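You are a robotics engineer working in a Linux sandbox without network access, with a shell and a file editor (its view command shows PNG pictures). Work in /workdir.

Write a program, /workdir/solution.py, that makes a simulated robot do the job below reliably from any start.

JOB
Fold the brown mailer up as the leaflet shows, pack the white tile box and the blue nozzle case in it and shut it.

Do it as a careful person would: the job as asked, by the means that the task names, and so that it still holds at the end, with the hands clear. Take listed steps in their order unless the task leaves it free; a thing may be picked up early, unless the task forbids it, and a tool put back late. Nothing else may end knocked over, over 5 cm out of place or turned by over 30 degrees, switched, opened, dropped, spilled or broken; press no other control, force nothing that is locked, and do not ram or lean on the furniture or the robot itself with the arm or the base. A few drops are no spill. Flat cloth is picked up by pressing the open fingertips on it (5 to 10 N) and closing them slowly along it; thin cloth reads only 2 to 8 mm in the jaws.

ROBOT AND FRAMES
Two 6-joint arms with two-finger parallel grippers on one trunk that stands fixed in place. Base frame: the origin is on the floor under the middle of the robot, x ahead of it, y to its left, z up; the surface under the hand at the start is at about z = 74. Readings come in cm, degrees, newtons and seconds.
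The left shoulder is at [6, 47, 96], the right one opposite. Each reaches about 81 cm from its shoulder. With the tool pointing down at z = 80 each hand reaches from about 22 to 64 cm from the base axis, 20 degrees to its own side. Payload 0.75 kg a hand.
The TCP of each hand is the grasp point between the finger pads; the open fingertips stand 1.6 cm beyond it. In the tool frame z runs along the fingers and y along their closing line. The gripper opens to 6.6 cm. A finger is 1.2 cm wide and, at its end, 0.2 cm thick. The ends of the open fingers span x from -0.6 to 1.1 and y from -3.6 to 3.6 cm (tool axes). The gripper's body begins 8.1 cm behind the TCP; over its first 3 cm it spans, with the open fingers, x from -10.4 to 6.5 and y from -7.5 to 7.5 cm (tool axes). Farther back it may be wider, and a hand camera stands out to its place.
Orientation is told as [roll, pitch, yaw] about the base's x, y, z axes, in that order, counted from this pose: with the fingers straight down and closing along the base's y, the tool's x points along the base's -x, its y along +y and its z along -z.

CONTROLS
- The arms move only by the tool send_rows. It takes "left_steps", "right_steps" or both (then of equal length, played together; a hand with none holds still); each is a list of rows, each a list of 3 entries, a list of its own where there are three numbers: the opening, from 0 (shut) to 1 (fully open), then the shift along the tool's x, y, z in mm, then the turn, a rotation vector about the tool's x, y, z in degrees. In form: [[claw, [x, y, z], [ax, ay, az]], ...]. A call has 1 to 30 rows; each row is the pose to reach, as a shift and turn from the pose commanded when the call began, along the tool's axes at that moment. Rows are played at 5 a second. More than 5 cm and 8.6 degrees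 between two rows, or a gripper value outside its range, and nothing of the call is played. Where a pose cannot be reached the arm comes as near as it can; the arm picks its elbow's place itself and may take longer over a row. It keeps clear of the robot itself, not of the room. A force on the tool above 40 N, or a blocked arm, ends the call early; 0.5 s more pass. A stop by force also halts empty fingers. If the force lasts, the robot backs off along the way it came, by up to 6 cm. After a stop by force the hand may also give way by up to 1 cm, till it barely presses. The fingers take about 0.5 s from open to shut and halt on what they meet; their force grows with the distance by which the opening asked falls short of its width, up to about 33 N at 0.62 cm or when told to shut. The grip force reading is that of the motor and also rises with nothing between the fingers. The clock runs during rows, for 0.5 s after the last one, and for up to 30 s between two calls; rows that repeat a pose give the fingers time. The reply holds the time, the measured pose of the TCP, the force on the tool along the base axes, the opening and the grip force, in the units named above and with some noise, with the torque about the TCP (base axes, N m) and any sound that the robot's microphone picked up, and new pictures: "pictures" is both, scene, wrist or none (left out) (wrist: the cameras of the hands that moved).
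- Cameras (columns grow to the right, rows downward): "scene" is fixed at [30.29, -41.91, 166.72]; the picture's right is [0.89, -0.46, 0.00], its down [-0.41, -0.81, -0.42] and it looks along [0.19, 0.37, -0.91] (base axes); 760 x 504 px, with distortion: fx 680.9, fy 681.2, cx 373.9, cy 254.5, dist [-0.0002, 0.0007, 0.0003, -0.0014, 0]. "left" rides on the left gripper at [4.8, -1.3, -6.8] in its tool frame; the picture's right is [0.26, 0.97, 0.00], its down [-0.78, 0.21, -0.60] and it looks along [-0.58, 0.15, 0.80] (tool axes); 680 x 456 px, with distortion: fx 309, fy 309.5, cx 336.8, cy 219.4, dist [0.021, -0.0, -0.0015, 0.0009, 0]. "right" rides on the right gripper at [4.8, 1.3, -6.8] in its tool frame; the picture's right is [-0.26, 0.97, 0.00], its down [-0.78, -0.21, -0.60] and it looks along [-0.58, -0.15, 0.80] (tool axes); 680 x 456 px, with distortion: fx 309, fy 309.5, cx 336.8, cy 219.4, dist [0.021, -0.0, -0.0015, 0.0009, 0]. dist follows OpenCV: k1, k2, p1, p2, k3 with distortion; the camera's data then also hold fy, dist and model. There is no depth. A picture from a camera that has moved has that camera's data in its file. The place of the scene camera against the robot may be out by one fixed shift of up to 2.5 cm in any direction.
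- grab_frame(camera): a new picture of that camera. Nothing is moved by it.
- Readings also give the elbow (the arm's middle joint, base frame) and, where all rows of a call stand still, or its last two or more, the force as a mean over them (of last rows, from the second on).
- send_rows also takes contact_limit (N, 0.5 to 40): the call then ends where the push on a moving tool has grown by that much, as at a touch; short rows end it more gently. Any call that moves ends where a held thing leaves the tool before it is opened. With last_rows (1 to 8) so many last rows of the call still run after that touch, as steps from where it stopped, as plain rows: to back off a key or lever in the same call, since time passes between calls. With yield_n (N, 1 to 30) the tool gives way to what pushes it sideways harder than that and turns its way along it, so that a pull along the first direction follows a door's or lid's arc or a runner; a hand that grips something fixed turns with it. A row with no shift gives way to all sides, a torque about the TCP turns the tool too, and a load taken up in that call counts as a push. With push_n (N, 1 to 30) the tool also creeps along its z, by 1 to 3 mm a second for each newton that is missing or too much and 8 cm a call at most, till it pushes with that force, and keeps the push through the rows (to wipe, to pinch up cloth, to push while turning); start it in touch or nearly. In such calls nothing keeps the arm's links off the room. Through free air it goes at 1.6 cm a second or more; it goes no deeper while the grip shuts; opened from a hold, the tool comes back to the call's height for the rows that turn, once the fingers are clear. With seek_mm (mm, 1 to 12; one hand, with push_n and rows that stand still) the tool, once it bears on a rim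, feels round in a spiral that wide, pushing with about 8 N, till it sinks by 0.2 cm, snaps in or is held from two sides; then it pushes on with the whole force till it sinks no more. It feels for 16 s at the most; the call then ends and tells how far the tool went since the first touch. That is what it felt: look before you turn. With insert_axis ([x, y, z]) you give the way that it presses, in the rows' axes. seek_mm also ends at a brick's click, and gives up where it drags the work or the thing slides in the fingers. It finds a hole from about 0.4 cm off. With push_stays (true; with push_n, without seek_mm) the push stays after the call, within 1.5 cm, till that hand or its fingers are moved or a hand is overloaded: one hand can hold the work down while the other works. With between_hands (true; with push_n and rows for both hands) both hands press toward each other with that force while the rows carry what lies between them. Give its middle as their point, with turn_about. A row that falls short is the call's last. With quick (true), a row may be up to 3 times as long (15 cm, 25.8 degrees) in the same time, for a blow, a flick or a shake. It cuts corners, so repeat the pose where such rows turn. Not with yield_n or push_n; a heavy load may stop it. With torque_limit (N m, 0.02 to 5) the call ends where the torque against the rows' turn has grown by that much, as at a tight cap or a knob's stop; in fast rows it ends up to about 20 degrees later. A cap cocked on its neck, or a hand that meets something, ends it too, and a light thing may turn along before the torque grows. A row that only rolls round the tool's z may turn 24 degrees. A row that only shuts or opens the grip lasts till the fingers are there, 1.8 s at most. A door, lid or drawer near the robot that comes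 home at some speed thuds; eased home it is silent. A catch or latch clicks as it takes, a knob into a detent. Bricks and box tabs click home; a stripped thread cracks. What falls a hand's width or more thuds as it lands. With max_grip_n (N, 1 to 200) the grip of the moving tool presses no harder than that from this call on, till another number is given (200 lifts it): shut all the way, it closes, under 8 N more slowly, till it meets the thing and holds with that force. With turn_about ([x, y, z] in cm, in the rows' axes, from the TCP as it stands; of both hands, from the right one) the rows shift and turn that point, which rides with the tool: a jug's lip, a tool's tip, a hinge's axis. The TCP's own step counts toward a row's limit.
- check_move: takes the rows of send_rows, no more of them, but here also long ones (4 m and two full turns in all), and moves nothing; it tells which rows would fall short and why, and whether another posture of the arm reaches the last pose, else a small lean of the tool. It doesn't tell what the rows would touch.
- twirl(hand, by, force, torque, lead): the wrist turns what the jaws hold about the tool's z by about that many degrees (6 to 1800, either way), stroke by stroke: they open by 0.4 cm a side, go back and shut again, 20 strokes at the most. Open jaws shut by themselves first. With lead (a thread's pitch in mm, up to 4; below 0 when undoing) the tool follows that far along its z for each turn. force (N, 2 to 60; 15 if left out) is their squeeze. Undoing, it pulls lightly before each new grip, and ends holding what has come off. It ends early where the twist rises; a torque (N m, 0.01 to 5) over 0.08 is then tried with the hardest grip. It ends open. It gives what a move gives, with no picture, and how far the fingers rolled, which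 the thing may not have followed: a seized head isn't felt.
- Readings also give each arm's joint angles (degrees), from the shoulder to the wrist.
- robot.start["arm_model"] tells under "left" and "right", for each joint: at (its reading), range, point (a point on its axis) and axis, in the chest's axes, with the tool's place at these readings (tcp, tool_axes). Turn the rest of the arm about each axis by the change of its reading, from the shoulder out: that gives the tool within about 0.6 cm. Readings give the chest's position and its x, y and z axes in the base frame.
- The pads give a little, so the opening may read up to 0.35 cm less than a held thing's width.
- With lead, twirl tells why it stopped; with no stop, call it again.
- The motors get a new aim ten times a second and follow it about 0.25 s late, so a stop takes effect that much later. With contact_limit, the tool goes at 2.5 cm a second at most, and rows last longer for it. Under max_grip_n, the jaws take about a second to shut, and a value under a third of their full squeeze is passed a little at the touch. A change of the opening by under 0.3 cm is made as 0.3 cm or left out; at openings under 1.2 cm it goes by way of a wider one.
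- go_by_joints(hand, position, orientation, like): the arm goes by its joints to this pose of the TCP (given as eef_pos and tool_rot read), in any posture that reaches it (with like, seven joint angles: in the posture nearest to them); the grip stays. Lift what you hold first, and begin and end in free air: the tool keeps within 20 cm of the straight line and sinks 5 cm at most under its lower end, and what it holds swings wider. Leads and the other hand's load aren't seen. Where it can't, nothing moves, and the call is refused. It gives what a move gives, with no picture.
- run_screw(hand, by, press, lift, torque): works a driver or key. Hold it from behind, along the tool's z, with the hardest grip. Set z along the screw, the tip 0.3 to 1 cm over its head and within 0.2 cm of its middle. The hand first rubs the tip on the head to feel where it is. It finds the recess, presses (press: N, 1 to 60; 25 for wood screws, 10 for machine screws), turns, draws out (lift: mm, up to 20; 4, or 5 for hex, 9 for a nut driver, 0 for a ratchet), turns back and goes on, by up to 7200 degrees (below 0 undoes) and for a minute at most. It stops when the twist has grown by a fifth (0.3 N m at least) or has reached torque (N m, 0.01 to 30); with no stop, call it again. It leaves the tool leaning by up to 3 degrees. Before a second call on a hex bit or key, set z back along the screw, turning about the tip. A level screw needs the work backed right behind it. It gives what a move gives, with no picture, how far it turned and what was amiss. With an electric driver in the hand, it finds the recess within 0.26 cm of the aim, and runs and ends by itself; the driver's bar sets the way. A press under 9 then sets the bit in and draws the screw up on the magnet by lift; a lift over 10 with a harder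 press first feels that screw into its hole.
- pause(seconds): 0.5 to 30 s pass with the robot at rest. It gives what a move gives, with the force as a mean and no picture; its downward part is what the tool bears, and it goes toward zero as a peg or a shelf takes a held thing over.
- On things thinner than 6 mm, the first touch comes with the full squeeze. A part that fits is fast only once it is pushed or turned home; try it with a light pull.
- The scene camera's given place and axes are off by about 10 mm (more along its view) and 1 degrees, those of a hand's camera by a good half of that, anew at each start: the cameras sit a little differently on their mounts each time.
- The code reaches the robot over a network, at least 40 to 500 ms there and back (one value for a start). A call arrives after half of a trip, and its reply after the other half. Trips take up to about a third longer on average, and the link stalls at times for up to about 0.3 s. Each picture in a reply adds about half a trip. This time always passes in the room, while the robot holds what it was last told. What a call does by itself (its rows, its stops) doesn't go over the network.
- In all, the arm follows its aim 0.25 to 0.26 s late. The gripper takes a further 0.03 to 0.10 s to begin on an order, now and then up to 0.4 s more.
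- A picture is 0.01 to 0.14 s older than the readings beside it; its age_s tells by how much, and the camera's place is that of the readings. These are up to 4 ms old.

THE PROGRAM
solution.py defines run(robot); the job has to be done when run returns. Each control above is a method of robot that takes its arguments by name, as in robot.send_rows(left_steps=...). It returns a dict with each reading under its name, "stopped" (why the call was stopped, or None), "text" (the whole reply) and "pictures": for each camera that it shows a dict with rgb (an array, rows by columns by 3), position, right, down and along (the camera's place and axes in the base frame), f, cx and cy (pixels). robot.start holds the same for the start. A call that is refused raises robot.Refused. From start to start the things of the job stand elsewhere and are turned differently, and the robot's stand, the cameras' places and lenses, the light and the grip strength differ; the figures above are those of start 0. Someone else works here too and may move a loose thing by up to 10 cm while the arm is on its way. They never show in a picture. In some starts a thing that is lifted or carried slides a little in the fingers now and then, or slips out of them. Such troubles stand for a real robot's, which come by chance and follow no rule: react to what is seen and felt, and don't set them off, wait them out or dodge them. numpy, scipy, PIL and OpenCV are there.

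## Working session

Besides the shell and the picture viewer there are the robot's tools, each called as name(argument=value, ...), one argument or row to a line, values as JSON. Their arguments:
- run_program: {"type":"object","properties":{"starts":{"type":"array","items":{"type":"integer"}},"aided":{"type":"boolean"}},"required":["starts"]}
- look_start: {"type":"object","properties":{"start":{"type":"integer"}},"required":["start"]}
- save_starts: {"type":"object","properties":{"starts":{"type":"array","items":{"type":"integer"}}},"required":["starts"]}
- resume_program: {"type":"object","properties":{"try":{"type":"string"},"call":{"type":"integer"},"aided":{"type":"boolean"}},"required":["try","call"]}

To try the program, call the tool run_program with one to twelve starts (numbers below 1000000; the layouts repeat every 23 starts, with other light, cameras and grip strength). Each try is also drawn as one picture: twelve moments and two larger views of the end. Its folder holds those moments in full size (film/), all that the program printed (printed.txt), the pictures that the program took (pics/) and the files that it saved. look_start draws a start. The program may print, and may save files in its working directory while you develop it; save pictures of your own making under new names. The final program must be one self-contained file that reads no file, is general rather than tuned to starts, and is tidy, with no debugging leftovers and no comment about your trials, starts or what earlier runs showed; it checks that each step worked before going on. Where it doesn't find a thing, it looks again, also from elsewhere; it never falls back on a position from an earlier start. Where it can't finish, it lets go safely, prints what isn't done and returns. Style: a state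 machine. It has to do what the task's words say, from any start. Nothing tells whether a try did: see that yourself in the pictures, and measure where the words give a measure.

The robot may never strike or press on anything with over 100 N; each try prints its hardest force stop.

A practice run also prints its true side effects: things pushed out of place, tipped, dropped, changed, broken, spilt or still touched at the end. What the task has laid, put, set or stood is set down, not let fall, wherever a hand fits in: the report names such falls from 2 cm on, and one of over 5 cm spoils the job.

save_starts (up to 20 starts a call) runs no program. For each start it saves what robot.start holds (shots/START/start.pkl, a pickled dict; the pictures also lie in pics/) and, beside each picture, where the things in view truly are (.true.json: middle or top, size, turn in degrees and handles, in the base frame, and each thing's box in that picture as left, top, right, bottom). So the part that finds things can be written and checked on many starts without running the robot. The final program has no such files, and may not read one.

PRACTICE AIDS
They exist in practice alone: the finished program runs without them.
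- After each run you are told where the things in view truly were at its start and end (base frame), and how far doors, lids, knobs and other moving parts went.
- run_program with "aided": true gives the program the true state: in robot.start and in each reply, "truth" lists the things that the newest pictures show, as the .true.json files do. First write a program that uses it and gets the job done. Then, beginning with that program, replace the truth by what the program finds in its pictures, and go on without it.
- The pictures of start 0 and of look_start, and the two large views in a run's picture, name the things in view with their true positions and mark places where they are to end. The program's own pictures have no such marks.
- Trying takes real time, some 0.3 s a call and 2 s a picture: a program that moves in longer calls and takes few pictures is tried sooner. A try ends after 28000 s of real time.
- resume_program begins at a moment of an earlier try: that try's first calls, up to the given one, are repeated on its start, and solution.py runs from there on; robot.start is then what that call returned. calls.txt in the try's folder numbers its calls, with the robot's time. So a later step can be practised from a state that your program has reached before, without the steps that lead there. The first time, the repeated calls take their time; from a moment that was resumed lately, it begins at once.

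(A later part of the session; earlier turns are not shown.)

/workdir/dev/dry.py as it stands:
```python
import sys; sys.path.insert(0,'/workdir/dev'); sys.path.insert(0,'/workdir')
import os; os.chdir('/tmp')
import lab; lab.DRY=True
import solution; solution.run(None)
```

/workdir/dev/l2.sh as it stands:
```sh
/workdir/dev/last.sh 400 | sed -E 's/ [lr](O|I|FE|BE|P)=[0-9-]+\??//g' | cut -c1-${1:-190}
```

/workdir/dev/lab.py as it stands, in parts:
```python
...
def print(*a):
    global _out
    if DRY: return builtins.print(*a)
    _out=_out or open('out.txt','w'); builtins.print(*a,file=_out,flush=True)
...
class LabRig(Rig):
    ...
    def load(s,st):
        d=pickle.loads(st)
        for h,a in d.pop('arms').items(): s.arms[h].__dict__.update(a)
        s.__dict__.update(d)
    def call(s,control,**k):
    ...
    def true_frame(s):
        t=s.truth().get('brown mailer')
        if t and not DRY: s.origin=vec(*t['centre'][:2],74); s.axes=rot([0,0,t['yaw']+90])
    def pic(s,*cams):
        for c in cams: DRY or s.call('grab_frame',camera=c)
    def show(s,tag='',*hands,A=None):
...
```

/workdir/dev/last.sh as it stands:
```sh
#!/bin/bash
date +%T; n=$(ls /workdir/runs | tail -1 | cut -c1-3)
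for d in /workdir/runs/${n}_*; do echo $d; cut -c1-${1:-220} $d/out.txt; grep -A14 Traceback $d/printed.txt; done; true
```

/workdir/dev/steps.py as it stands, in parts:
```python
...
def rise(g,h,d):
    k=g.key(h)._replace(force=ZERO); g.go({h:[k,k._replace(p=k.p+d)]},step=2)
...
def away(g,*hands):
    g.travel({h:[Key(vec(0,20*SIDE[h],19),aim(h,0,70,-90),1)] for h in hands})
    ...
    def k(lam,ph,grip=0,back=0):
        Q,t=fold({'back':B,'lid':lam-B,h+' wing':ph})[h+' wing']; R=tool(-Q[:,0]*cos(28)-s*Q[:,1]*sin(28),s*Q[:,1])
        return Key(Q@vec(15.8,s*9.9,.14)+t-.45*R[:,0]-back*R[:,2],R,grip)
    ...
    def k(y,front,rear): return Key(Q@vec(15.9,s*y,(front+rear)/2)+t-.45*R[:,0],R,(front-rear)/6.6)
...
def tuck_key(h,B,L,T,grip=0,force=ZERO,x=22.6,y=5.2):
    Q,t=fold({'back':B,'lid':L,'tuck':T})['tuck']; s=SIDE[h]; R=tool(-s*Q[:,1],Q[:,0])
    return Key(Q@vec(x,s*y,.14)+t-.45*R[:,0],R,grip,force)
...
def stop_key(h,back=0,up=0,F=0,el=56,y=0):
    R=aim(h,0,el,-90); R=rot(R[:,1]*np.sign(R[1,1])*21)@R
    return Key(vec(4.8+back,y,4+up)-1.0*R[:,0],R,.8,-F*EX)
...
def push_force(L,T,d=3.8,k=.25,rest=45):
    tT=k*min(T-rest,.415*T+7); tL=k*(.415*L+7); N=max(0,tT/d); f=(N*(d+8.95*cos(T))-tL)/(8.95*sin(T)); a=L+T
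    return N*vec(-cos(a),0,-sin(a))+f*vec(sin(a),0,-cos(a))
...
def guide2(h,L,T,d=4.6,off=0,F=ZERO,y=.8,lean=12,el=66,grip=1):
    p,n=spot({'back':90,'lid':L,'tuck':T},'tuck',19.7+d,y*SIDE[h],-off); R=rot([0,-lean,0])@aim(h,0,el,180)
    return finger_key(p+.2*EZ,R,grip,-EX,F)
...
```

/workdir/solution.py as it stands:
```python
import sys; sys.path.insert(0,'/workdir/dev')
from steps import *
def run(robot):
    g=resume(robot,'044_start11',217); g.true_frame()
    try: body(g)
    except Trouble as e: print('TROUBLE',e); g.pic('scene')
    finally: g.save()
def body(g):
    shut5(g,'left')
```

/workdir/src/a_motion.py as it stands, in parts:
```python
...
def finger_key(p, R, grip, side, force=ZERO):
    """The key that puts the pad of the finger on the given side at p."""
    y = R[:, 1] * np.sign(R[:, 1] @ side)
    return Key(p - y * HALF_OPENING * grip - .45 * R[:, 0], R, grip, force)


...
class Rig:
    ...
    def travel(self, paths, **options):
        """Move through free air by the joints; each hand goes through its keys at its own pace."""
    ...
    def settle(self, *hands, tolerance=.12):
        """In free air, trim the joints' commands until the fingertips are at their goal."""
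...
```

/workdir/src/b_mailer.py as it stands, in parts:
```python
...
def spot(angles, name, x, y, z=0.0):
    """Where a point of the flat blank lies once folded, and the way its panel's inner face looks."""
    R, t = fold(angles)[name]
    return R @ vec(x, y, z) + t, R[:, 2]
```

```bash
cd /workdir && dev/l2.sh 200
```

```text
14:39:43
/workdir/runs/048_start11
#220 stop t=496.8 |r[ 5.7 -0.5  3.2] d[-0.1 -0.1 -0.5] F[17 12 -7] w5.3 |l[-4.4  5.6 11. ] d[-0.6  0.  -0.4] F[-1  1  5] w0.2 |box[36.1, -1.4] 0 t2 F=90? B=91 L=49 lW=92 T=74 rW=92
#221 tuck 102 t=498.5 |r[ 5.8 -0.4  3.5] d[ 0.   0.  -0.2] F[ 7  1 -4] w5.3 |l[-2.6  5.  11. ] d[ 0.2 -0.2  0. ] F[-11   4   7] w0.2 |box[36.2, -2.0] -1 F=90? B=91 L=44 lW=92 T=96 rW=92
#223 let go t=504.0 |r[ 5.7 -0.2  3.6] d[-0.   0.2 -0.1] F[-2  0 -3] w5.3 |l[-0.4 10.9 15.8] d[-0.3 -0.1 -0. ] F[  8  -5 -10] w1.68 |box[36.1, -1.8] -1 F=90 B=91 L=10 lW=92 T=53? rW=92
#228 above t=514.7 |r[5.8 0.4 3.8] d[0.  0.3 0.1] F[ 7  6 -3] w5.3 |l[ 2.5  1.2 18.5] d[-0.1  0.  -0. ] F[ 1 -3 -5] w6.59 |box[36.1, -1.8] -1 F=90? B=91 L=10 lW=92 T=52 rW=92
#230 guide 22 54 t=518.3 |l[-0.   1.3 16.3] d[-0.1  0.1 -0.2] F[  9 -13   0] w6.59 |r[ 5.7 -0.4  3.2] d[-0.  -0.  -0.5] F[11  9 -6] w5.3 |box[36.0, -1.8] -1 F=90 B=91 L=23 lW=92 T=55 rW=92
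#231 guide 31 58 t=520.6 |l[-1.3  1.3 14.7] d[ 0.   0.1 -0.1] F[  7 -10  -1] w6.59 |r[ 5.7 -0.4  3.2] d[-0.  -0.  -0.5] F[10  9 -8] w5.3 |box[36.0, -1.8] -1 F=90 B=91 L=32 lW=92 T=59 rW=92
#232 guide 38 63 t=522.8 |l[-2.1  1.3 13.2] d[ 0.   0.1 -0.1] F[ 1 -1  6] w6.59 |r[ 5.7 -0.5  3.3] d[-0.  -0.1 -0.4] F[11  9 -7] w5.3 |box[36.0, -1.8] -1 F=90 B=91 L=38 lW=92 T=64 rW=92
#233 guide 43 70 t=524.7 |l[-2.4  1.4 11.7] d[ 0.1  0.2 -0.2] F[0 0 6] w6.59 |r[ 5.7 -0.5  3.3] d[-0.1 -0.1 -0.4] F[16 13 -8] w5.3 |box[36.1, -1.8] -1 F=90 B=91 L=44 lW=92 T=71 rW=92
#234 guide 46 78 t=526.4 |l[-2.4  1.3 10.6] d[-0.   0.1 -0.1] F[-1 -1  6] w6.59 |r[ 5.7 -0.5  3.4] d[-0.  -0.1 -0.3] F[15 11 -7] w5.3 |box[36.1, -1.8] -1 F=90 B=91 L=47 lW=92 T=77 rW=92
#235 guide 48 88 t=528.2 |l[-2.1  1.5  9.5] d[-0.1  0.2 -0.2] F[-6  5  4] w6.59 |r[ 5.7 -0.4  3.7] d[-0.1  0.  -0. ] F[ 4  3 -5] w5.3 |box[36.1, -1.8] -2 F=90 B=91 L=50 lW=92 T=85 rW=92
#236 guide 49 98 t=529.9 |l[-1.4  1.3  9.1] d[0.1 0.1 0.1] F[-9  8  4] w6.59 |r[ 5.7 -0.4  3.7] d[-0.  0.  0.] F[15 10 -5] w5.3 |box[36.2, -1.9] -2 F=90 B=91 L=50 lW=92 T=97 rW=92
#237 guide 50 108 t=531.7 |l[-0.6  1.2  8.8] d[0.1 0.  0.1] F[-10   9   2] w6.59 |r[ 5.7 -0.4  3.7] d[ 0.  -0.  -0.1] F[15 10 -4] w5.3 |box[36.2, -1.9] -2 F=90 B=91 L=49 lW=92 T=107 rW=92
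#238 guide 51 116 t=533.2 |l[-0.1  1.2  8.7] d[0.  0.  0.1] F[-10   9   3] w6.59 |r[ 5.7 -0.4  3.6] d[-0.  -0.  -0.1] F[15 10 -5] w5.3 |box[36.2, -1.9] -2 F=90 B=91 L=48 lW=92 T=115 rW=92
#239 down 55 117 t=534.9 |l[-0.1  1.5  7.7] d[ 0.2  0.3 -0.2] F[-9  7  3] w5.85 |r[ 5.7 -0.4  3.6] d[-0.  -0.  -0.1] F[14 10 -5] w5.3 |box[36.2, -1.8] -3 F=90 B=91 L=51 lW=92 T=120 rW=92
#240 down 59 116 t=536.5 |l[-0.1  1.7  7.6] d[ 0.7  0.5 -0.2] F[  6 -10  -1] w5.46 |r[ 5.6 -0.3  3.7] d[-0.2  0.1 -0. ] F[12 10 -5] w5.3 |box[36.1, -1.6] -2 F=90 B=91 L=52 lW=92 T=126 rW=92
#241 down 64 112 t=538.0 |l[-0.8  1.8  7.9] d[0.7 0.5 0.2] F[  9 -10  -1] w4.56 |r[ 5.6 -0.4  3.7] d[-0.2  0.   0. ] F[ 1  2 -3] w5.3 |box[35.2, -1.5] -1 F=90 B=91 L=50 lW=92 T=135 rW=92
#242 down 70 108 t=539.6 |l[-1.3  1.6  8.1] d[0.7 0.3 0.4] F[ 8 -8  1] w3.86 |r[ 5.6 -0.4  3.7] d[-0.1  0.   0. ] F[ 2  1 -2] w5.3 |box[34.5, -1.6] -1 F=90 B=91 L=50 lW=92 T=142 rW=92
#243 press 72 t=542.6 |l[-2.4  0.8  7.6] d[0.4 0.4 0.1] F[ 6 -8 -1] w5.81 |r[ 5.7 -0.5  3.3] d[-0.  -0.1 -0.4] F[15 12 -7] w5.3 |box[33.0, -2.0] 0 F=90 B=91 L=59 lW=92 T=112 rW=92
#244 press 80 t=544.5 |l[-3.5  0.9  7.1] d[0.5 0.5 0.1] F[ 8 -8  1] w5.77 |r[ 5.7 -0.5  3.4] d[-0.  -0.1 -0.3] F[13 10 -7] w5.3 |box[32.4, -1.9] 1 F=90 B=91 L=70 lW=92 T=105 rW=92
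#245 press 90 t=546.5 |l[-3.6  0.9  6.7] d[1.  0.4 0.7] F[ 2  2 19] w5.77 |r[ 5.7 -0.4  3.4] d[-0.  -0.  -0.3] F[12 10 -7] w5.3 |box[32.4, -1.9] 1 F=90 B=91 L=76 lW=92 T=101 rW=92
#246 press 91 t=548.3 |l[-3.6  0.9  6.7] d[1.1 0.5 0.8] F[-2  6 24] w6.01 |r[ 5.7 -0.4  3.4] d[-0.  -0.  -0.3] F[10  8 -6] w5.3 |box[32.4, -1.9] 1 F=89 B=91 L=76 lW=92 T=101 rW=92
#247 lifted t=550.3 |l[-4.6  0.6 11.7] d[ 0.1  0.2 -0.2] F[ 1  0 -7] w6.04 |box[31.8, -2.0] 2 F=89 B=91 L=36 lW=92 T=82 rW=92
#250 end t=556.0 |box[31.9, -1.7] 0 F=89? B=91? L=36 lW=92 T=79 rW=92
#252 later t=567.5 |box[31.9, -1.7] 0 F=89? B=91? L=36 lW=92 T=79 rW=92
```

```bash
cd /workdir && cat >> dev/steps.py <<'EOF'
def shut6(g,h):
    o=OTHER[h]; s=SIDE[h]; S=lambda *a,**k: stop_key(o,*a,y=-.6*s,**k); d=4.2
    g.travel({o:[S(3,9)]}); g.go({o:[S(1.2)]},step=2); g.go({o:[S()]},dwell=1); g.show('stop',o,h,A={'lid':45,'tuck':80}); g.true_frame()
    g.go({h:[tuck_key(h,90,42,102,0,2.3*EX-1.5*EZ)],o:[S(F=1.8)]},dwell=1); g.show('tuck 102',o,h,A={'lid':44,'tuck':94})
    g.go({h:[tuck_key(h,90,22,55),tuck_key(h,90,18,52,.25)],o:[S()]},dwell=1); g.go({h:[tuck_key(h,90,16,52,.25,y=11)]},step=1.5); g.show('let go',o,h,A={'lid':12,'tuck':52}); g.true_frame()
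    L,T=g.A['lid'],g.A['tuck']; k=guide2(h,L,T,d,off=2.5)
    g.travel({h:[k._replace(p=k.p+9*s*EY+2*EZ),k]}); L,T=g.A['lid'],g.A['tuck']; g.go({h:[guide2(h,L,T,d,off=.6)]},step=1.5); g.settle(h); g.show('above',o,h)
    for L,T,lean,w in((22,54,12,1),(31,58,12,1),(38,63,12,1),(43,70,12,1),(46,78,13,1),(48,88,15,1),(49,98,17,1),(50,108,20,.9),(52,113,21,.8),(56,113,21,.8),(60,111,21,.8)):
        F=push_force(L,T,d=d,rest=48)*[.5,1,.7]; g.go({h:[guide2(h,L,T,d,F=F,lean=lean,grip=w)],o:[S(F=.8*F[0])]},step=.4,dwell=1); g.show(f'guide {L} {T}',h,o,A={'lid':L,'tuck':T})
    press=lambda L,F,lean,w,a=4.1: finger_key(spot({'back':90,'lid':L},'lid',10.75+a,.8*s,0)[0]+.2*EZ,rot([0,-lean,0])@aim(h,0,66,180),w,EX,-F*EZ)
    g.go({h:[press(61,3.5,18,.8)]},step=.4,dwell=1); g.show('rear',h,o); g.go({h:[press(62,4,12,1)],o:[S()]},step=.3,turn=3,dwell=1); g.show('opened',h,o,A={'lid':62,'tuck':107})
    g.go({o:[S(2),S(4,6)]},step=1.5)
    for L,F,lean in((66,4.5,0),(75,5,-8),(84,6,-10),(91,8,-10),(92,12,-10)): g.go({h:[press(L,F,lean,1)]},step=.4,turn=4,dwell=1); g.show(f'press {L}',h,o,A={'lid':L,'tuck':90})
    rise(g,h,6*EZ); g.show('lifted',h); away(g,h,o); g.pic('scene'); g.show('end'); g.call('pause',seconds=10); g.pic('scene'); g.show('later')
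EOF
sed -i 's/shut5(g/shut6(g/' solution.py && python3 dev/dry.py | sed -E 's/\| r \[5.*//' | cut -c1-250 | tail -17
```

```text
guide 46 78 t=29 apart=4.1 | l [-2.1  1.2 11. ] q[ 57  27  94   8  32 141] tip+/T=-0.0 | r [ 5.7 -0.4  3.7] q[38 55 62 43 65 10] tip+/B=0.1 tip+/L=0.3 tip-/B=0.1 f+/B=0.5 f+/L=0.5 f-/B=0.3
guide 48 88 t=30 apart=4.1 | l [-1.8  1.2 10.2] q[ 58  28  95   4  29 143] tip+/T=-0.1 | r [ 5.7 -0.4  3.7] q[38 55 62 43 65 10] tip+/B=0.1 tip+/L=0.3 tip-/B=0.1 f+/B=0.5 f+/L=0.5 f-/B=0.3
guide 49 98 t=32 apart=3.6 | l [-1.3  1.2  9.7] q[ 58  29  95   1  27 145] tip+/T=-0.1 | r [ 5.7 -0.4  3.7] q[38 55 62 43 65 10] tip+/B=0.1 tip+/L=0.3 tip-/B=0.1 f+/B=0.5 f+/L=0.5 f-/B=0.3
guide 50 108 t=33 apart=3.6 | l [-1.1  1.2  9.2] q[ 59  29  97  -6  24 151] tip+/T=-0.1 f+/T=0.6 | r [ 5.7 -0.4  3.7] q[38 55 62 43 65 10] tip+/B=0.1 tip+/L=0.3 tip-/B=0.1 f+/B=0.5 f+/L=0.5 f-/B=0.3
guide 52 113 t=35 apart=3.9 | l [-1.1  1.2  8.7] q[ 59  29  97  -9  22 154] tip+/T=-0.2 f+/T=0.5 | r [ 5.7 -0.4  3.7] q[38 55 62 43 65 10] tip+/B=0.1 tip+/L=0.3 tip-/B=0.1 f+/B=0.5 f+/L=0.5 f-/B=0.3
guide 56 113 t=36 apart=3.9 | l [-1.2  1.2  8.1] q[ 59  30  98 -10  21 155] tip+/T=-0.2 tip-/L=0.4 f+/T=0.4 | r [ 5.7 -0.4  3.7] q[38 55 62 43 65 10] tip+/B=0.1 tip+/L=0.3 tip-/B=0.1 f+/B=0.5 f+/L=0.5 f-/B=0.3
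guide 60 111 t=37 apart=3.9 | l [-1.4  1.2  7.6] q[ 60  30  98 -10  21 156] tip+/F=0.5 tip+/T=-0.2 tip-/L=0.1 f+/T=0.4 | r [ 5.7 -0.4  3.7] q[38 55 62 43 65 10] tip+/B=0.1 tip+/L=0.3 tip-/B=0.1 f+/B=0.5 f+/L=0.5 f-/B=0.3
rear t=39 apart=3.8 | l [-1.3  1.2  7.6] q[ 58  31  97  -2  23 148] tip+/F=0.6 tip+/T=-0.1 tip-/L=0.1 f+/T=0.3 | r [ 5.7 -0.4  3.7] q[38 55 62 43 65 10] tip+/B=0.1 tip+/L=0.3 tip-/B=0.1 f+/B=0.5 f+/L=0.5 f-/B=0.3
opened t=40 apart=3.9 | l [-2.1  1.2  7.6] q[ 57  31  95  10  28 138] tip-/L=0.1 | r [ 5.7 -0.4  3.7] q[38 55 62 43 65 10] tip+/B=0.1 tip+/L=0.3 tip-/B=0.1 f+/B=0.5 f+/L=0.5 f-/B=0.3
press 66 t=44 apart=5.0 | l [-2.3  1.2  8.1] q[ 53  33  88  25  40 128] tip-/L=0.1 | r [ 9.7 -0.4  9.7] q[36 57 45 40 78 19] 
press 75 t=46 apart=3.7 | l [-2.6  1.2  7.9] q[ 51  36  84  32  48 125] tip-/L=0.1 | r [ 9.7 -0.4  9.7] q[36 57 45 40 78 19] 
press 84 t=47 apart=3.3 | l [-2.7  1.2  7.4] q[ 50  38  83  33  50 124] tip-/L=0.0 | r [ 9.7 -0.4  9.7] q[36 57 45 40 78 19] 
press 91 t=48 apart=3.2 | l [-2.7  1.2  6.9] q[ 50  38  83  34  49 124] tip-/L=-0.0 | r [ 9.7 -0.4  9.7] q[36 57 45 40 78 19] 
press 92 t=50 apart=3.2 | l [-2.7  1.2  6.8] q[ 50  38  83  34  49 123] tip-/L=-0.0 | r [ 9.7 -0.4  9.7] q[36 57 45 40 78 19] 
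lifted t=51 apart=4.2 | l [-2.7  1.2 12.8] q[ 50  33  80  31  56 128] 
end t=55 apart=32.4
later t=56 apart=32.4
```

resume_program(
  try="044_start11",
  call=217,
  aided=true,
)

```text
start 11: the program ran to its end; ended at 566 s after 35 calls; force stops 0; side effects: none; picture: runs/049_start11/film.png
truly, at the start (base frame, cm): brown mailer middle [32.0, 5.1, 74.1], turned -94.0 degrees; white tile box middle [40.5, 28.8, 74.8], turned -66.0 degrees; brown mailer inside top [32.4, 5.1, 74.3], turned -94.0 degrees; blue nozzle case middle [42.2, -24.0, 74.9], turned -121.0 degrees; brown mailer right inner wall middle [30.8, -13.0, 74.1], turned to -0.0 degrees (shut 90.0, open 0.0); brown mailer right wall top middle [31.0, -9.7, 74.1], turned to -0.0 degrees (shut 90.0, open 0.0); brown mailer left inner wall middle [33.2, 23.1, 74.1], turned to -0.0 degrees (shut 90.0, open 0.0); brown mailer right outer wall middle [31.2, -6.3, 74.1], turned to -0.0 degrees (shut 90.0, open 0.0); brown mailer right back ear middle [38.9, -5.4, 74.1], turned to 0.0 degrees (shut 90.0, open 0.0); brown mailer left wall top middle [33.0, 19.8, 74.1], turned to -0.0 degrees (shut 90.0, open 0.0); brown mailer left back ear middle [40.2, 14.6, 74.1], turned to 0.0 degrees (shut 90.0, open 0.0); brown mailer left outer wall middle [32.8, 16.5, 74.1], turned to -0.0 degrees (shut 90.0, open 0.0); brown mailer right front ear middle [23.8, -4.4, 74.1], turned to -0.0 degrees (shut 90.0, open 0.0); brown mailer left lid wing middle [47.8, 13.5, 74.1], turned to 0.0 degrees (shut 90.0, open 0.0); brown mailer right lid wing middle [46.5, -5.3, 74.1], turned to 0.0 degrees (shut 90.0, open 0.0); brown mailer back wall middle [39.7, 4.6, 74.1], turned to -0.0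 degrees (shut 90.0, open 0.0)
truly, at the end (base frame, cm): brown mailer middle [35.8, -1.7, 74.1], turned -92.0 degrees; white tile box middle [36.0, 0.9, 75.1], turned -1.0 degrees; brown mailer inside top [36.2, -1.7, 74.3], turned -92.0 degrees; blue nozzle case middle [35.9, -4.5, 75.2], turned 179.0 degrees; brown mailer right wall top middle [35.6, -9.7, 80.3], turned to 87.2 degrees (shut 90.0, open 0.0); brown mailer left wall top middle [36.0, 6.3, 80.3], turned to 88.4 degrees (shut 90.0, open 0.0); brown mailer right outer wall middle [35.6, -10.0, 77.2], turned to 89.5 degrees (shut 90.0, open 0.0); brown mailer left outer wall middle [36.0, 6.7, 77.2], turned to 89.5 degrees (shut 90.0, open 0.0); brown mailer right lid wing middle [35.8, -8.8, 77.8], turned to 91.9 degrees (shut 90.0, open 0.0); brown mailer right inner wall middle [35.6, -9.3, 77.3], turned to 92.1 degrees (shut 90.0, open 0.0); brown mailer left lid wing middle [36.2, 5.4, 77.8], turned to 92.1 degrees (shut 90.0, open 0.0); brown mailer left inner wall middle [36.0, 5.9, 77.3], turned to 91.0 degrees (shut 90.0, open 0.0); brown mailer right back ear middle [38.2, -9.8, 77.0], turned to 89.4 degrees (shut 90.0, open 0.0); brown mailer left front ear middle [33.4, 6.4, 77.1], turned to 89.4 degrees (shut 90.0, open 0.0); brown mailer lid middle [35.8, -1.7, 80.0], turned to 91.5 degrees (shut 90.0, open 0.0); brown mailer back wall middle [40.4, -1.8, 77.2], turned to 91.3 degrees (shut 90.0, open 0.0)
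truly, parts that move: brown mailer right inner wall turns from 90 (shut) to 0 (open) degrees: -0 at the start, -0 to 92.1 on the way, 92.1 at the end; brown mailer right wall top turns from 90 (shut) to 0 (open) degrees: -0 at the start, -0 to 87.2 on the way, 87.2 at the end; brown mailer left inner wall turns from 90 (shut) to 0 (open) degrees: -0 at the start, -0 to 91 on the way, 91 at the end; brown mailer right outer wall turns from 90 (shut) to 0 (open) degrees: -0 at the start, -0 to 89.5 on the way, 89.5 at the end; brown mailer right back ear turns from 90 (shut) to 0 (open) degrees: 0 at the start, 0 to 89.4 on the way, 89.4 at the end; brown mailer left wall top turns from 90 (shut) to 0 (open) degrees: -0 at the start, -0 to 88.4 on the way, 88.4 at the end; brown mailer left back ear turns from 90 (shut) to 0 (open) degrees: 0 at the start, 0 to 0 on the way, 0 at the end; brown mailer left outer wall turns from 90 (shut) to 0 (open) degrees: -0 at the start, -0 to 89.5 on the way, 89.5 at the end
```

```bash
cd /workdir && dev/l2.sh 200
```

```text
14:45:24
/workdir/runs/049_start11
#220 stop t=496.8 |r[ 5.7 -0.5  3.3] d[-0.  -0.1 -0.4] F[17 12 -7] w5.3 |l[-4.4  5.6 11. ] d[-0.6  0.  -0.4] F[-1  1  5] w0.2 |box[36.1, -1.4] 0 t2 F=90? B=91 L=49 lW=92 T=74 rW=92
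#221 tuck 102 t=498.5 |r[ 5.8 -0.3  3.5] d[ 0.1  0.1 -0.2] F[ 2 -2 -3] w5.3 |l[-2.6  5.  10.9] d[ 0.2 -0.2  0. ] F[-11   4   8] w0.2 |box[36.3, -2.1] -1 F=90? B=90 L=44 lW=92 T=96 rW=92
#223 let go t=504.0 |r[ 5.7 -0.2  3.6] d[-0.1  0.2 -0.1] F[-1 -1 -4] w5.3 |l[-0.4 10.9 15.8] d[-0.3 -0.1  0. ] F[  8  -5 -10] w1.68 |box[36.0, -1.8] -1 F=90 B=90 L=10 lW=92 T=53? rW=92
#228 above t=514.7 |r[5.8 0.3 3.8] d[0.  0.2 0.1] F[ 1  0 -2] w5.3 |l[ 2.8  1.1 18.4] d[-0.2 -0.1 -0. ] F[ 0 -1 -7] w6.59 |box[36.0, -1.8] -1 F=90? B=90 L=10 lW=92 T=52 rW=92
#229 guide 22 54 t=517.5 |l[ 0.4  1.3 16.3] d[-0.1  0.  -0.1] F[  9 -13  -2] w6.59 |r[ 5.7 -0.5  3.2] d[-0.1 -0.1 -0.5] F[16 12 -7] w5.3 |box[36.0, -1.8] -1 F=90 B=90 L=23 lW=92 T=55 rW=92
#230 guide 31 58 t=519.9 |l[-1.   1.3 14.7] d[-0.1  0.1 -0.1] F[  9 -13  -2] w6.59 |r[ 5.7 -0.5  3.2] d[-0.1 -0.1 -0.5] F[ 9  8 -8] w5.3 |box[36.0, -1.8] -1 F=90 B=90 L=32 lW=92 T=60 rW=92
#231 guide 38 63 t=522.0 |l[-1.6  1.3 13.6] d[0.1 0.1 0.2] F[ 1 -1  6] w6.59 |r[ 5.7 -0.5  3.3] d[-0.  -0.1 -0.4] F[ 8  6 -6] w5.3 |box[36.0, -1.8] -1 F=90 B=90 L=37 lW=92 T=63 rW=92
#232 guide 43 70 t=523.9 |l[-2.   1.4 11.9] d[ 0.1  0.2 -0.1] F[ 1 -2  6] w6.59 |r[ 5.7 -0.5  3.3] d[-0.  -0.1 -0.4] F[15 11 -6] w5.3 |box[36.0, -1.8] -1 F=90 B=90 L=43 lW=92 T=71 rW=92
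#233 guide 46 78 t=525.7 |l[-1.9  1.4 11. ] d[ 0.2  0.2 -0. ] F[ 0 -1  6] w6.59 |r[ 5.7 -0.4  3.4] d[-0.1  0.  -0.3] F[ 2  2 -6] w5.3 |box[36.0, -1.8] -1 F=90 B=90 L=45 lW=92 T=80 rW=92
#234 guide 48 88 t=527.4 |l[-1.7  1.4 10.2] d[0.1 0.2 0.1] F[-1 -3  6] w6.59 |r[ 5.7 -0.4  3.5] d[-0.1  0.  -0.2] F[ 9  7 -6] w5.3 |box[36.0, -1.8] -1 F=90 B=90 L=48 lW=92 T=88 rW=92
#235 guide 49 98 t=529.0 |l[-1.2  1.4  9.6] d[ 0.1  0.2 -0.1] F[-2  1  6] w6.59 |r[ 5.7 -0.4  3.5] d[-0.1  0.  -0.2] F[17 10 -6] w5.3 |box[36.0, -1.8] -2 F=90 B=90 L=50 lW=92 T=98 rW=92
#236 guide 50 108 t=530.5 |l[-0.9  1.4  9.3] d[0.2 0.2 0.1] F[ 0 -2  5] w5.93 |r[ 5.7 -0.5  3.5] d[-0.1 -0.1 -0.2] F[15  9 -6] w5.3 |box[36.0, -1.8] -2 F=90 B=90 L=50 lW=92 T=110 rW=92
#237 guide 52 113 t=532.0 |l[-0.8  1.4  8.8] d[0.3 0.2 0.1] F[-1 -2  6] w5.26 |r[ 5.7 -0.5  3.5] d[-0.1 -0.1 -0.2] F[13  8 -5] w5.3 |box[36.0, -1.8] -2 F=90 B=90 L=51 lW=92 T=117 rW=92
#238 guide 56 113 t=533.5 |l[-0.9  1.4  8.2] d[0.3 0.2 0.1] F[-1 -2  5] w5.26 |r[ 5.7 -0.5  3.5] d[-0.  -0.1 -0.2] F[12  8 -6] w5.3 |box[36.1, -1.8] -2 F=90 B=90 L=55 lW=92 T=117 rW=92
#239 guide 60 111 t=535.1 |l[-0.9  1.6  7.7] d[0.4 0.4 0.1] F[-1 -1  6] w5.26 |r[ 5.7 -0.4  3.6] d[-0.  -0.  -0.1] F[10  6 -5] w5.3 |box[36.1, -1.7] -2 F=90 B=91 L=57 lW=92 T=116 rW=92
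#240 rear t=536.4 |l[-1.3  1.6  7.5] d[ 0.1  0.4 -0.1] F[-7 10  6] w5.3 |r[ 5.7 -0.4  3.6] d[-0.1 -0.  -0.1] F[ 9  5 -4] w5.3 |box[36.1, -1.8] -2 F=90 B=91 L=60 lW=92 T=112 rW=92
#241 opened t=538.1 |l[-1.8  1.7  7.4] d[ 0.3  0.5 -0.2] F[-4  5  3] w6.59 |r[ 5.7 -0.4  3.7] d[-0. -0.  0.] F[ 1  2 -3] w5.3 |box[35.8, -1.7] -2 F=90 B=91 L=60 lW=92 T=107 rW=92
#243 press 66 t=542.2 |l[-1.9  1.7  7.8] d[ 0.5  0.5 -0.3] F[-7  9  5] w6.55 |r[ 9.9 -0.3  9.4] d[ 0.2  0.1 -0.3] F[ 2  2 -6] w5.3 |box[35.8, -1.6] -2 F=90 B=91 L=64 lW=92 T=106 rW=92
#244 press 75 t=543.9 |l[-2.1  1.7  7.6] d[ 0.4  0.5 -0.3] F[-7  7  5] w6.55 |r[ 9.9 -0.3  9.5] d[ 0.2  0.1 -0.2] F[ 2  3 -6] w5.3 |box[35.8, -1.6] -2 F=90 B=91 L=75 lW=92 T=102 rW=92
#245 press 84 t=545.5 |l[-2.3  1.8  7.1] d[ 0.4  0.6 -0.3] F[-6  4  6] w6.55 |r[10.  -0.3  9.6] d[ 0.2  0.1 -0.1] F[ 2  2 -5] w5.3 |box[35.7, -1.6] -2 F=89 B=91 L=86 lW=92 T=94 rW=92
#246 press 91 t=547.0 |l[-2.3  1.8  6.7] d[ 0.5  0.6 -0.2] F[-9 10 15] w6.47 |r[10.  -0.3  9.6] d[ 0.2  0.1 -0.1] F[ 4  3 -5] w5.3 |box[35.7, -1.6] -2 F=89 B=91 L=92 lW=92 T=88 rW=92
#247 press 92 t=548.3 |l[-2.3  1.9  6.6] d[ 0.5  0.7 -0.2] F[-4  4 19] w6.47 |r[10.  -0.3  9.7] d[ 0.3  0.1 -0. ] F[ 4  3 -5] w5.3 |box[35.7, -1.6] -2 F=89 B=91 L=92 lW=92 T=88 rW=92
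#248 lifted t=550.3 |l[-2.5  1.3 12.8] d[0.3 0.1 0. ] F[ 1  0 -7] w6.55 |box[35.8, -1.7] -2 F=89 B=91 L=92 lW=92 T=88 rW=92
#250 end t=553.9 |box[35.8, -1.7] -2 F=89? B=91 L=92 lW=92 T=88? rW=92
#252 later t=565.4 |box[35.8, -1.7] -2 F=89? B=91 L=92 lW=92 T=88? rW=92
```

```bash
cd /workdir && cat dev/flat.py dev/cal1.py dev/cal2.py dev/cal3.py; cat runs/004_start11/solution.py; python3 -c "
import pickle,numpy as np
np.set_printoptions(precision=2,suppress=True,linewidth=170)
print(pickle.load(open('dev/cal11.pkl','rb')))"; cat runs/036_start11/solution.py
```

```text
import numpy as np, cv2
from kin import *
from scipy.optimize import least_squares
from scipy.spatial import cKDTree
def arc(cx,cy,r,a0,a1,n): return [(cx+r*np.cos(a),cy+r*np.sin(a)) for a in np.radians(np.linspace(a0,a1,n))]
HALF=arc(-10.7,0,1.1,0,90,5)+[(-10.7,8.0),(-10.55,8.05),(-10.45,9.7),(-8.9,12.2),(-5.3,12.2),(-4.78,11.9),(-4.78,14.43),(-4.4,14.43),(-4.35,15.1),(-4.05,21.05),(-.85,21.05),(-.85,21.3),(.85,21.3),(.85,21.05),(4.05,21.05),(4.35,15.1),(4.4,14.43),(4.78,14.43),(4.78,11.9),(5.3,12.2),(8.9,12.2),(10.45,9.7),(10.55,8.05),(10.95,7.4),(11.6,9.2),(13,11),(14.9,12.3),(17.2,12.3),(19.1,7.3),(19.7,7.25),(19.7,6.7)]+arc(22.9,4.4,2.3,90,0,5)
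def outline(half=HALF,step=.25):
    P=np.array(list(half)+[(x,-y) for x,y in half[::-1]][:-1]); pts=[];ns=[]
    for a,b in zip(P,np.roll(P,-1,0)):
        L=np.linalg.norm(b-a); n=max(1,int(round(L/step))); d=(b-a)/L
        for t in (np.arange(n)+.5)/n: pts.append(a+(b-a)*t); ns.append([-d[1],d[0]])
    return np.array(pts),np.array(ns)
def camR(c): return Rot.from_matrix(np.stack([c['right'],c['down'],c['along']],1)).as_matrix()
def pix(c,D):
    x=D[...,0]/D[...,2]; y=D[...,1]/D[...,2]
    k1,k2,p1,p2,k3=c['dist']; r=x*x+y*y; q=1+k1*r+k2*r*r+k3*r**3
    return np.stack([c['f']*(x*q+2*p1*x*y+p2*(r+2*x*x))+c['cx'], c['fy']*(y*q+p1*(r+2*y*y)+2*p2*x*y)+c['cy']],-1)
def rays(c,uv):
    K=np.array([[c['f'],0,c['cx']],[0,c['fy'],c['cy']],[0,0,1]])
    n=cv2.undistortPoints(np.asarray(uv,float).reshape(-1,1,2),K,np.array(c['dist'],float)).reshape(-1,2)
    return np.c_[n,np.ones(len(n))]
def edges(rgb):
    f=cv2.GaussianBlur(rgb.astype(np.float32),(0,0),.8); s=f.sum(2)+20
    w=(f[...,0]-f[...,2])/s; lum=f.mean(2)
    tab=(lum>90)&(w<.09)&(w>-.05); w0=np.median(w[tab]); l0=np.median(lum[tab])
    br=(w>w0+.09)&(lum>.4*l0); w1=np.median(w[br]); 
    b=f[...,2]; a=(w-w0)/(w1-w0)
    m=((a>.5)&(lum>.33*l0)).astype(np.uint8); m=cv2.morphologyEx(m,cv2.MORPH_OPEN,np.ones((3,3),np.uint8))
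    T=cv2.erode(((a<.3)&(lum>.6*l0)).astype(np.uint8),np.ones((3,3),np.uint8))
    near=cv2.dilate(T,cv2.getStructuringElement(cv2.MORPH_ELLIPSE,(9,9)))>0
    e=(m>0)&(cv2.erode(m,np.array([[0,1,0],[1,1,1],[0,1,0]],np.uint8))==0)&near
    ys,xs=np.nonzero(e); g=cv2.GaussianBlur(a,(0,0),1.); gx=cv2.Sobel(g,cv2.CV_32F,1,0)[ys,xs]; gy=cv2.Sobel(g,cv2.CV_32F,0,1)[ys,xs]
    n=-np.c_[gx,gy]; n/=np.linalg.norm(n,axis=1)[:,None]+1e-9; p=np.c_[xs,ys].astype(np.float32)
    ts=np.linspace(-2.5,3.5,13); Q=(p[:,None]+n[:,None]*ts[None,:,None]).astype(np.float32)
    v=cv2.remap(a.astype(np.float32),Q[...,0],Q[...,1],cv2.INTER_LINEAR); v=np.clip(v/np.maximum(v[:,:1],.6),0,1)
    t=ts[0]+np.trapezoid(v,ts,axis=1)
    return p+n*t[:,None],n
def fit_cam(c,M,cen,half=HALF,E=None,gates=(60,40,25,15,8,4,2.5,2,2)):
    """true camera pose, given the true blank pose"""
    o,on=outline(half); W=np.c_[o,np.full(len(o),.2)]@M.T+cen; Wn=np.c_[on,np.zeros(len(o))]@M.T
    e,en=E if E is not None else edges(c['rgb']); p=np.array(c['position'],float); R=camR(c)
    for gate in gates:
      for it in range(3):
        D=(W-p)@R; ok=D[:,2]>3; u=pix(c,D[ok]); Tn=np.cross([0,0,1],Wn[ok])
        tt=pix(c,(W[ok]+.05*Tn-p)@R)-u; n=np.c_[-tt[:,1],tt[:,0]]; n/=np.linalg.norm(n,axis=1)[:,None]
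        n*=np.sign(((pix(c,(W[ok]+.05*Wn[ok]-p)@R)-u)*n).sum(1))[:,None]
        d,i=cKDTree(np.c_[u,n*gate*1.2]).query(np.c_[e,en*gate*1.2]); k=d<gate*1.2+3
        Wk=W[ok][i[k]]; nk=n[i[k]]; ek=e[k]
        def res(x):
            r=((pix(c,(Wk-p-x[:3])@(rv(x[3:])@R))-ek)*nk).sum(1)
            return np.r_[r,x[:3]*gate*.5,x[3:]*gate*.05]
        s=least_squares(res,np.zeros(6),loss='cauchy',f_scale=gate/3,max_nfev=4); p=p+s.x[:3]; R=rv(s.x[3:])@R
    r=s.fun[:-6]
    Jm=s.jac[:-6]; cov=np.linalg.inv(Jm.T@Jm+1e-6*np.eye(6))
    return p,R,dict(n=int(k.sum()),tot=len(e),med=np.median(np.abs(r)),e=ek,u=pix(c,(W[ok]-p)@R),sd=np.sqrt(np.diag(cov))*2,cov=cov)
import sys,pickle; sys.path.insert(0,'dev')
from flat import *
np.set_printoptions(precision=2,suppress=True,linewidth=200)
out=[]
for run in sys.argv[1:]:
  log=pickle.load(open(f'runs/{run}/log.pkl','rb'))
  th={t['name']:t for l in log for t in l['r'].get('truth',[])}
  cen=np.array([*th['brown mailer']['centre'][:2],74.]); d=np.array(th['brown mailer left inner wall']['handles'][0])-th['brown mailer right inner wall']['handles'][0]
  M=rv([0,0,np.degrees(np.arctan2(d[1],d[0]))-90]); ims=[]
  for l in log[1:]:
    r=l['r']
    for h,c in r.get('pictures',{}).items():
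        try: p,R,inf=fit_cam(c,M,cen)
        except Exception as ex: print('fail',ex); continue
        o=dict(run=run,h=h,c=c,p=p,R=R,inf=inf,M=M,cen=cen,r={k:v for k,v in r.items() if k not in('pictures','truth')},am=log[0]['r']['arm_model'],cmd=l['cmd']); out.append(o)
        if h!='scene':
            Rt=rpy2R(r[h+'_tool_rot']); pt=np.array(r[h+'_eef_pos']); dR=R@camR(c).T; pt2=p+dR@(pt-c['position'])
            print(h[0],inf['n'],f"{inf['med']:.2f}",'tcp err',pt2-pt,'rot',lg(dR),'intool',Rt.T@lg(dR),'sd',inf['sd'][:3].max().round(2),np.array(r[h+'_joint angles'])[J].round(0))
        else: print('scene',inf['n'],f"{inf['med']:.2f}",p-c['position'],lg(R@camR(c).T))
        im=c['rgb'][...,::-1].copy()
        for u in inf['u']: 
            if np.abs(u).max()<2000: cv2.circle(im,tuple(np.round(u).astype(int)),1,(0,0,255),-1)
        ims.append(cv2.resize(im,(272,182)))
  ims+=[ims[0]*0]*(30-len(ims)); cv2.imwrite(f'/tmp/{run}.png',np.vstack([np.hstack(ims[i:i+5]) for i in range(0,30,5)]))
pickle.dump(out,open('/tmp/cal.pkl','wb'))
import sys,pickle; sys.path.insert(0,'dev')
from flat import *
np.set_printoptions(precision=2,suppress=True,linewidth=200)
out=pickle.load(open('/tmp/cal.pkl','rb'))
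for run in sorted(set(o['run'] for o in out)):
 for h in('left','right'):
  O=[o for o in out if o['h']==h and o['run']==run and o['inf']['med']<.6 and o['inf']['n']>400]; ch=Chain(O[0]['am'][h])
  D=[]
  for o in O:
    q=np.array(o['r'][h+'_joint angles'])[J]; Rt=rpy2R(o['r'][h+'_tool_rot']); pt=np.array(o['r'][h+'_eef_pos']); c=o['c']
    p0,R0_=ch.fk(q); pts,axs=ch.fk(q,True)[2:]
    com=pt-Rt[:,2]*11; g=np.array([np.cross(com-pts[i],[0,0,-1])@axs[i] for i in range(6)])
    qc=ch.ik(o['cmd'][h][0],o['cmd'][h][1],q)[0]
    D.append((q,Rt,pt,Rt.T@(c['position']-pt),Rt.T@camR(c),o,p0,R0_,g,qc-q))
  print(run,h,'fk-vs-read',np.abs([d[6]-d[2] for d in D]).max(0),'mount',np.mean([d[3] for d in D],0),np.std([d[3] for d in D],0))
  for mode in ['off','off+sag','off+sag+lash','off+base']:
    def res(x,pr=True):
        r=[]
        for q,Rt,pt,mp,mR,o,p0,R0_,g,dq in D:
            qq=q+x[:6]
            if 'sag' in mode: qq=qq+x[12:18]*g/30
            if 'lash' in mode: qq=qq+x[18:24]*np.tanh(dq/.2)
            p,R=ch.fk(qq); p=p+pt-p0; R=R@R0_.T@Rt
            if 'base' in mode: p=rv(x[27:30])@(p-[6,47*(1 if h=='left' else -1),96])+[6,47*(1 if h=='left' else -1),96]+x[24:27]; R=rv(x[27:30])@R
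            cp=p+R@(mp+x[6:9]); cR=R@rv(x[9:12])@mR
            r+=[*(cp-o['p']),*(lg(cR@o['R'].T)*.4)]
        return np.r_[r,x*.02] if pr else np.reshape(r,(-1,6))
    s=least_squares(res,np.zeros(30)); r=res(s.x,False)
    print('  ',mode,'rms',np.sqrt((r**2).mean(0)),'q',s.x[:6],'m',s.x[6:12],'\n        ',s.x[12:][np.abs(s.x[12:])>1e-6])
import sys,pickle; sys.path.insert(0,'dev')
from flat import *
np.set_printoptions(precision=2,suppress=True,linewidth=200)
out=pickle.load(open('/tmp/cal.pkl','rb')); C={}
for h in('left','right'):
  O=[o for o in out if o['h']==h and o['inf']['med']<.6 and o['inf']['n']>400]; ch=Chain(O[0]['am'][h]); D=[]
  for o in O:
    q=np.array(o['r'][h+'_joint angles'])[J]; Rt=rpy2R(o['r'][h+'_tool_rot']); pt=np.array(o['r'][h+'_eef_pos']); c=o['c']
    q=ch.ik(pt,Rt,q)[0]
    D.append((q,Rt.T@(c['position']-pt),Rt.T@camR(c),o))
  sh=np.array([6,47*(1 if h=='left' else -1),96])
  def res(x,pr=True):
    r=[]
    for q,mp,mR,o in D:
        p,R=ch.fk(q+x[:6]); p=rv(x[15:18])@(p-sh)+sh+x[12:15]; R=rv(x[15:18])@R
        cp=p+R@(mp+x[6:9]); cR=R@rv(x[9:12])@mR
        r+=[*(cp-o['p']),*(lg(cR@o['R'].T)*.4)]
    return np.r_[r,x*.05*np.r_[[.5]*6,[2]*3,[2]*3,[1]*3,[1]*3]] if pr else np.reshape(r,(-1,6))
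  s=least_squares(res,np.zeros(18)); C[h]=s.x; print(h,np.sqrt((res(s.x,False)**2).mean(0)),s.x, np.sqrt(np.diag(np.linalg.inv(s.jac.T@s.jac)))*.07)
o=[o for o in out if o['h']=='scene'][0]; C['scene']=(o['p'],o['R'])
pickle.dump(C,open('dev/cal11.pkl','wb'))
import sys; sys.path.insert(0,'/workdir/dev')
from bot import *
def run(robot):
    b=Bot(robot); c,M=b.box()
    rng=np.random.default_rng(1)
    ch={h:Chain(robot.start['arm_model'][h]) for h in('left','right')}
    park={'left':[30,38,102],'right':[30,-38,102]}
    b.move(left=[(park['left'],R0)],right=[(park['right'],R0)],pictures='scene')
    for h,sg in(('left',1),('right',-1)):
        q=np.array(b.last[h+'_joint angles'])[J]; n=0
        while n<14:
            yaw=rng.uniform(-130,50)*sg; tilt=rng.uniform(0,45); az=rng.uniform(-150,10)*sg
            R=rv(tilt*np.array([np.sin(np.radians(az)),-np.cos(np.radians(az)),0]))@rpy2R([0,0,yaw])
            al=R@np.array([-.35,0,.93])
            if al[2]>-0.5: continue
            tgt=c+M@np.array([rng.uniform(0,5),rng.uniform(-5,5),0])
            cam=tgt-al*rng.uniform(20,27); p=cam-R@np.array([4.8,0,-6.8])
            if p[2]<80 or p[0]<26 : continue
            q2,e1,e2=ch[h].ik(p,R,q)
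            if e1>.05 or e2>.1 or np.abs(q2-q).max()>100 or q2[2]<20 or q2[4]<15: continue
            q=q2; n+=1
            b.move(**{h:[(p,R,1.0)]},hold=2,pictures='wrist'); b.show(str(R2rpy(R)),[h]); print('     ',q,np.array(b.last[h+'_joint angles'])[J]-q)
        b.move(**{h:[(p+[0,0,8],R),(park[h],R0)]})
    b.save()
{'left': array([ 0.93,  0.01, -0.11, -3.55,  0.17,  2.04, -0.68,  0.43,  0.51,  0.28, -0.11, -0.16,  0.2 , -0.26, -0.08,  0.24,  0.15, -0.23]), 'right': array([ 0.05,  0.37, -0.1 ,  0.03,  1.43,  2.07,  0.62, -0.41, -0.4 ,  0.15,  0.29,  0.17,  0.76, -0.17,  0.39,  0.1 ,  0.46,  0.01]), 'scene': (array([ 20.95, -10.54, 166.94]), array([[ 0.68, -0.72,  0.14],
       [-0.73, -0.67,  0.14],
       [-0.01, -0.19, -0.98]]))}
import sys; sys.path.insert(0,'/workdir/dev')
from steps import *
def run(robot):
    g=LabRig(robot or Fake(pickle.load(open('/workdir/shots/11/start.pkl','rb')))); C=pickle.load(open('/workdir/dev/cal11.pkl','rb'))
    for h in SIDE: g.arms[h].errors=C[h]
    g.origin,g.axes=vec(32,5.1,74),rot([0,0,-4]); g.true_frame()
    try: body(g)
    finally: g.save()
def body(g):
    drag(g,(35.5,0,0)); front_up(g,'right'); back_up(g,'left'); back_ear(g,'left'); front_ear(g,'left'); roll(g,'left')
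    take_wall(g,'left'); back_ear(g,'right'); front_ear(g,'right'); roll(g,'right')
    detent(g,'right')
```

```bash
cd /workdir && python3 - <<'EOF'
import cv2,numpy as np
ims=[cv2.resize(cv2.imread(f'shots/{i}/pics/000_scene.png'),(380,252),interpolation=cv2.INTER_AREA) for i in range(23)]
for i,im in enumerate(ims): cv2.putText(im,str(i),(4,20),0,.7,(0,0,255),2)
ims.append(ims[0]*0)
cv2.imwrite('/tmp/a.png',np.vstack([np.hstack(ims[i:i+4]) for i in range(0,24,4)]))
EOF
ls shots/0 shots/0/pics; cat shots/0/pics/000_scene.json; for r in runs/0{36,37,38,39,40,41,42,43,44,49}_start11; do echo $r $(ls $r/pics | grep png | tr '\n' ' '); done
```

```text
shots/0:
pics
start.pkl

shots/0/pics:
000_left.json
000_left.png
000_left.true.json
000_right.json
000_right.png
000_right.true.json
000_scene.json
000_scene.png
000_scene.true.json
{"position": [30.29, -41.91, 166.72], "right": [0.8896, -0.4567, 0.0], "down": [-0.4143, -0.8071, -0.4206], "along": [0.1921, 0.3742, -0.9072], "f": 680.9, "cx": 373.9, "cy": 254.5, "fy": 681.2, "dist": [-0.0002, 0.0007, 0.0003, -0.0014, 0], "model": "radial", "age_s": 0.081}runs/036_start11 000_left.png 000_right.png 000_scene.png 029_scene.png 041_scene.png
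runs/037_start11 049_scene.png 089_scene.png 102_scene.png
runs/038_start11 053_scene.png 095_scene.png 096_scene.png
runs/039_start11 100_scene.png 108_scene.png
runs/040_start11 117_scene.png 163_scene.png
runs/041_start11 177_scene.png 195_scene.png 212_scene.png 217_scene.png
runs/042_start11 194_scene.png 212_scene.png 264_scene.png 271_scene.png
runs/043_start11 196_scene.png 199_right.png 216_scene.png 235_scene.png
runs/044_start11 282_scene.png 295_scene.png
runs/049_start11 308_scene.png 310_scene.png
```

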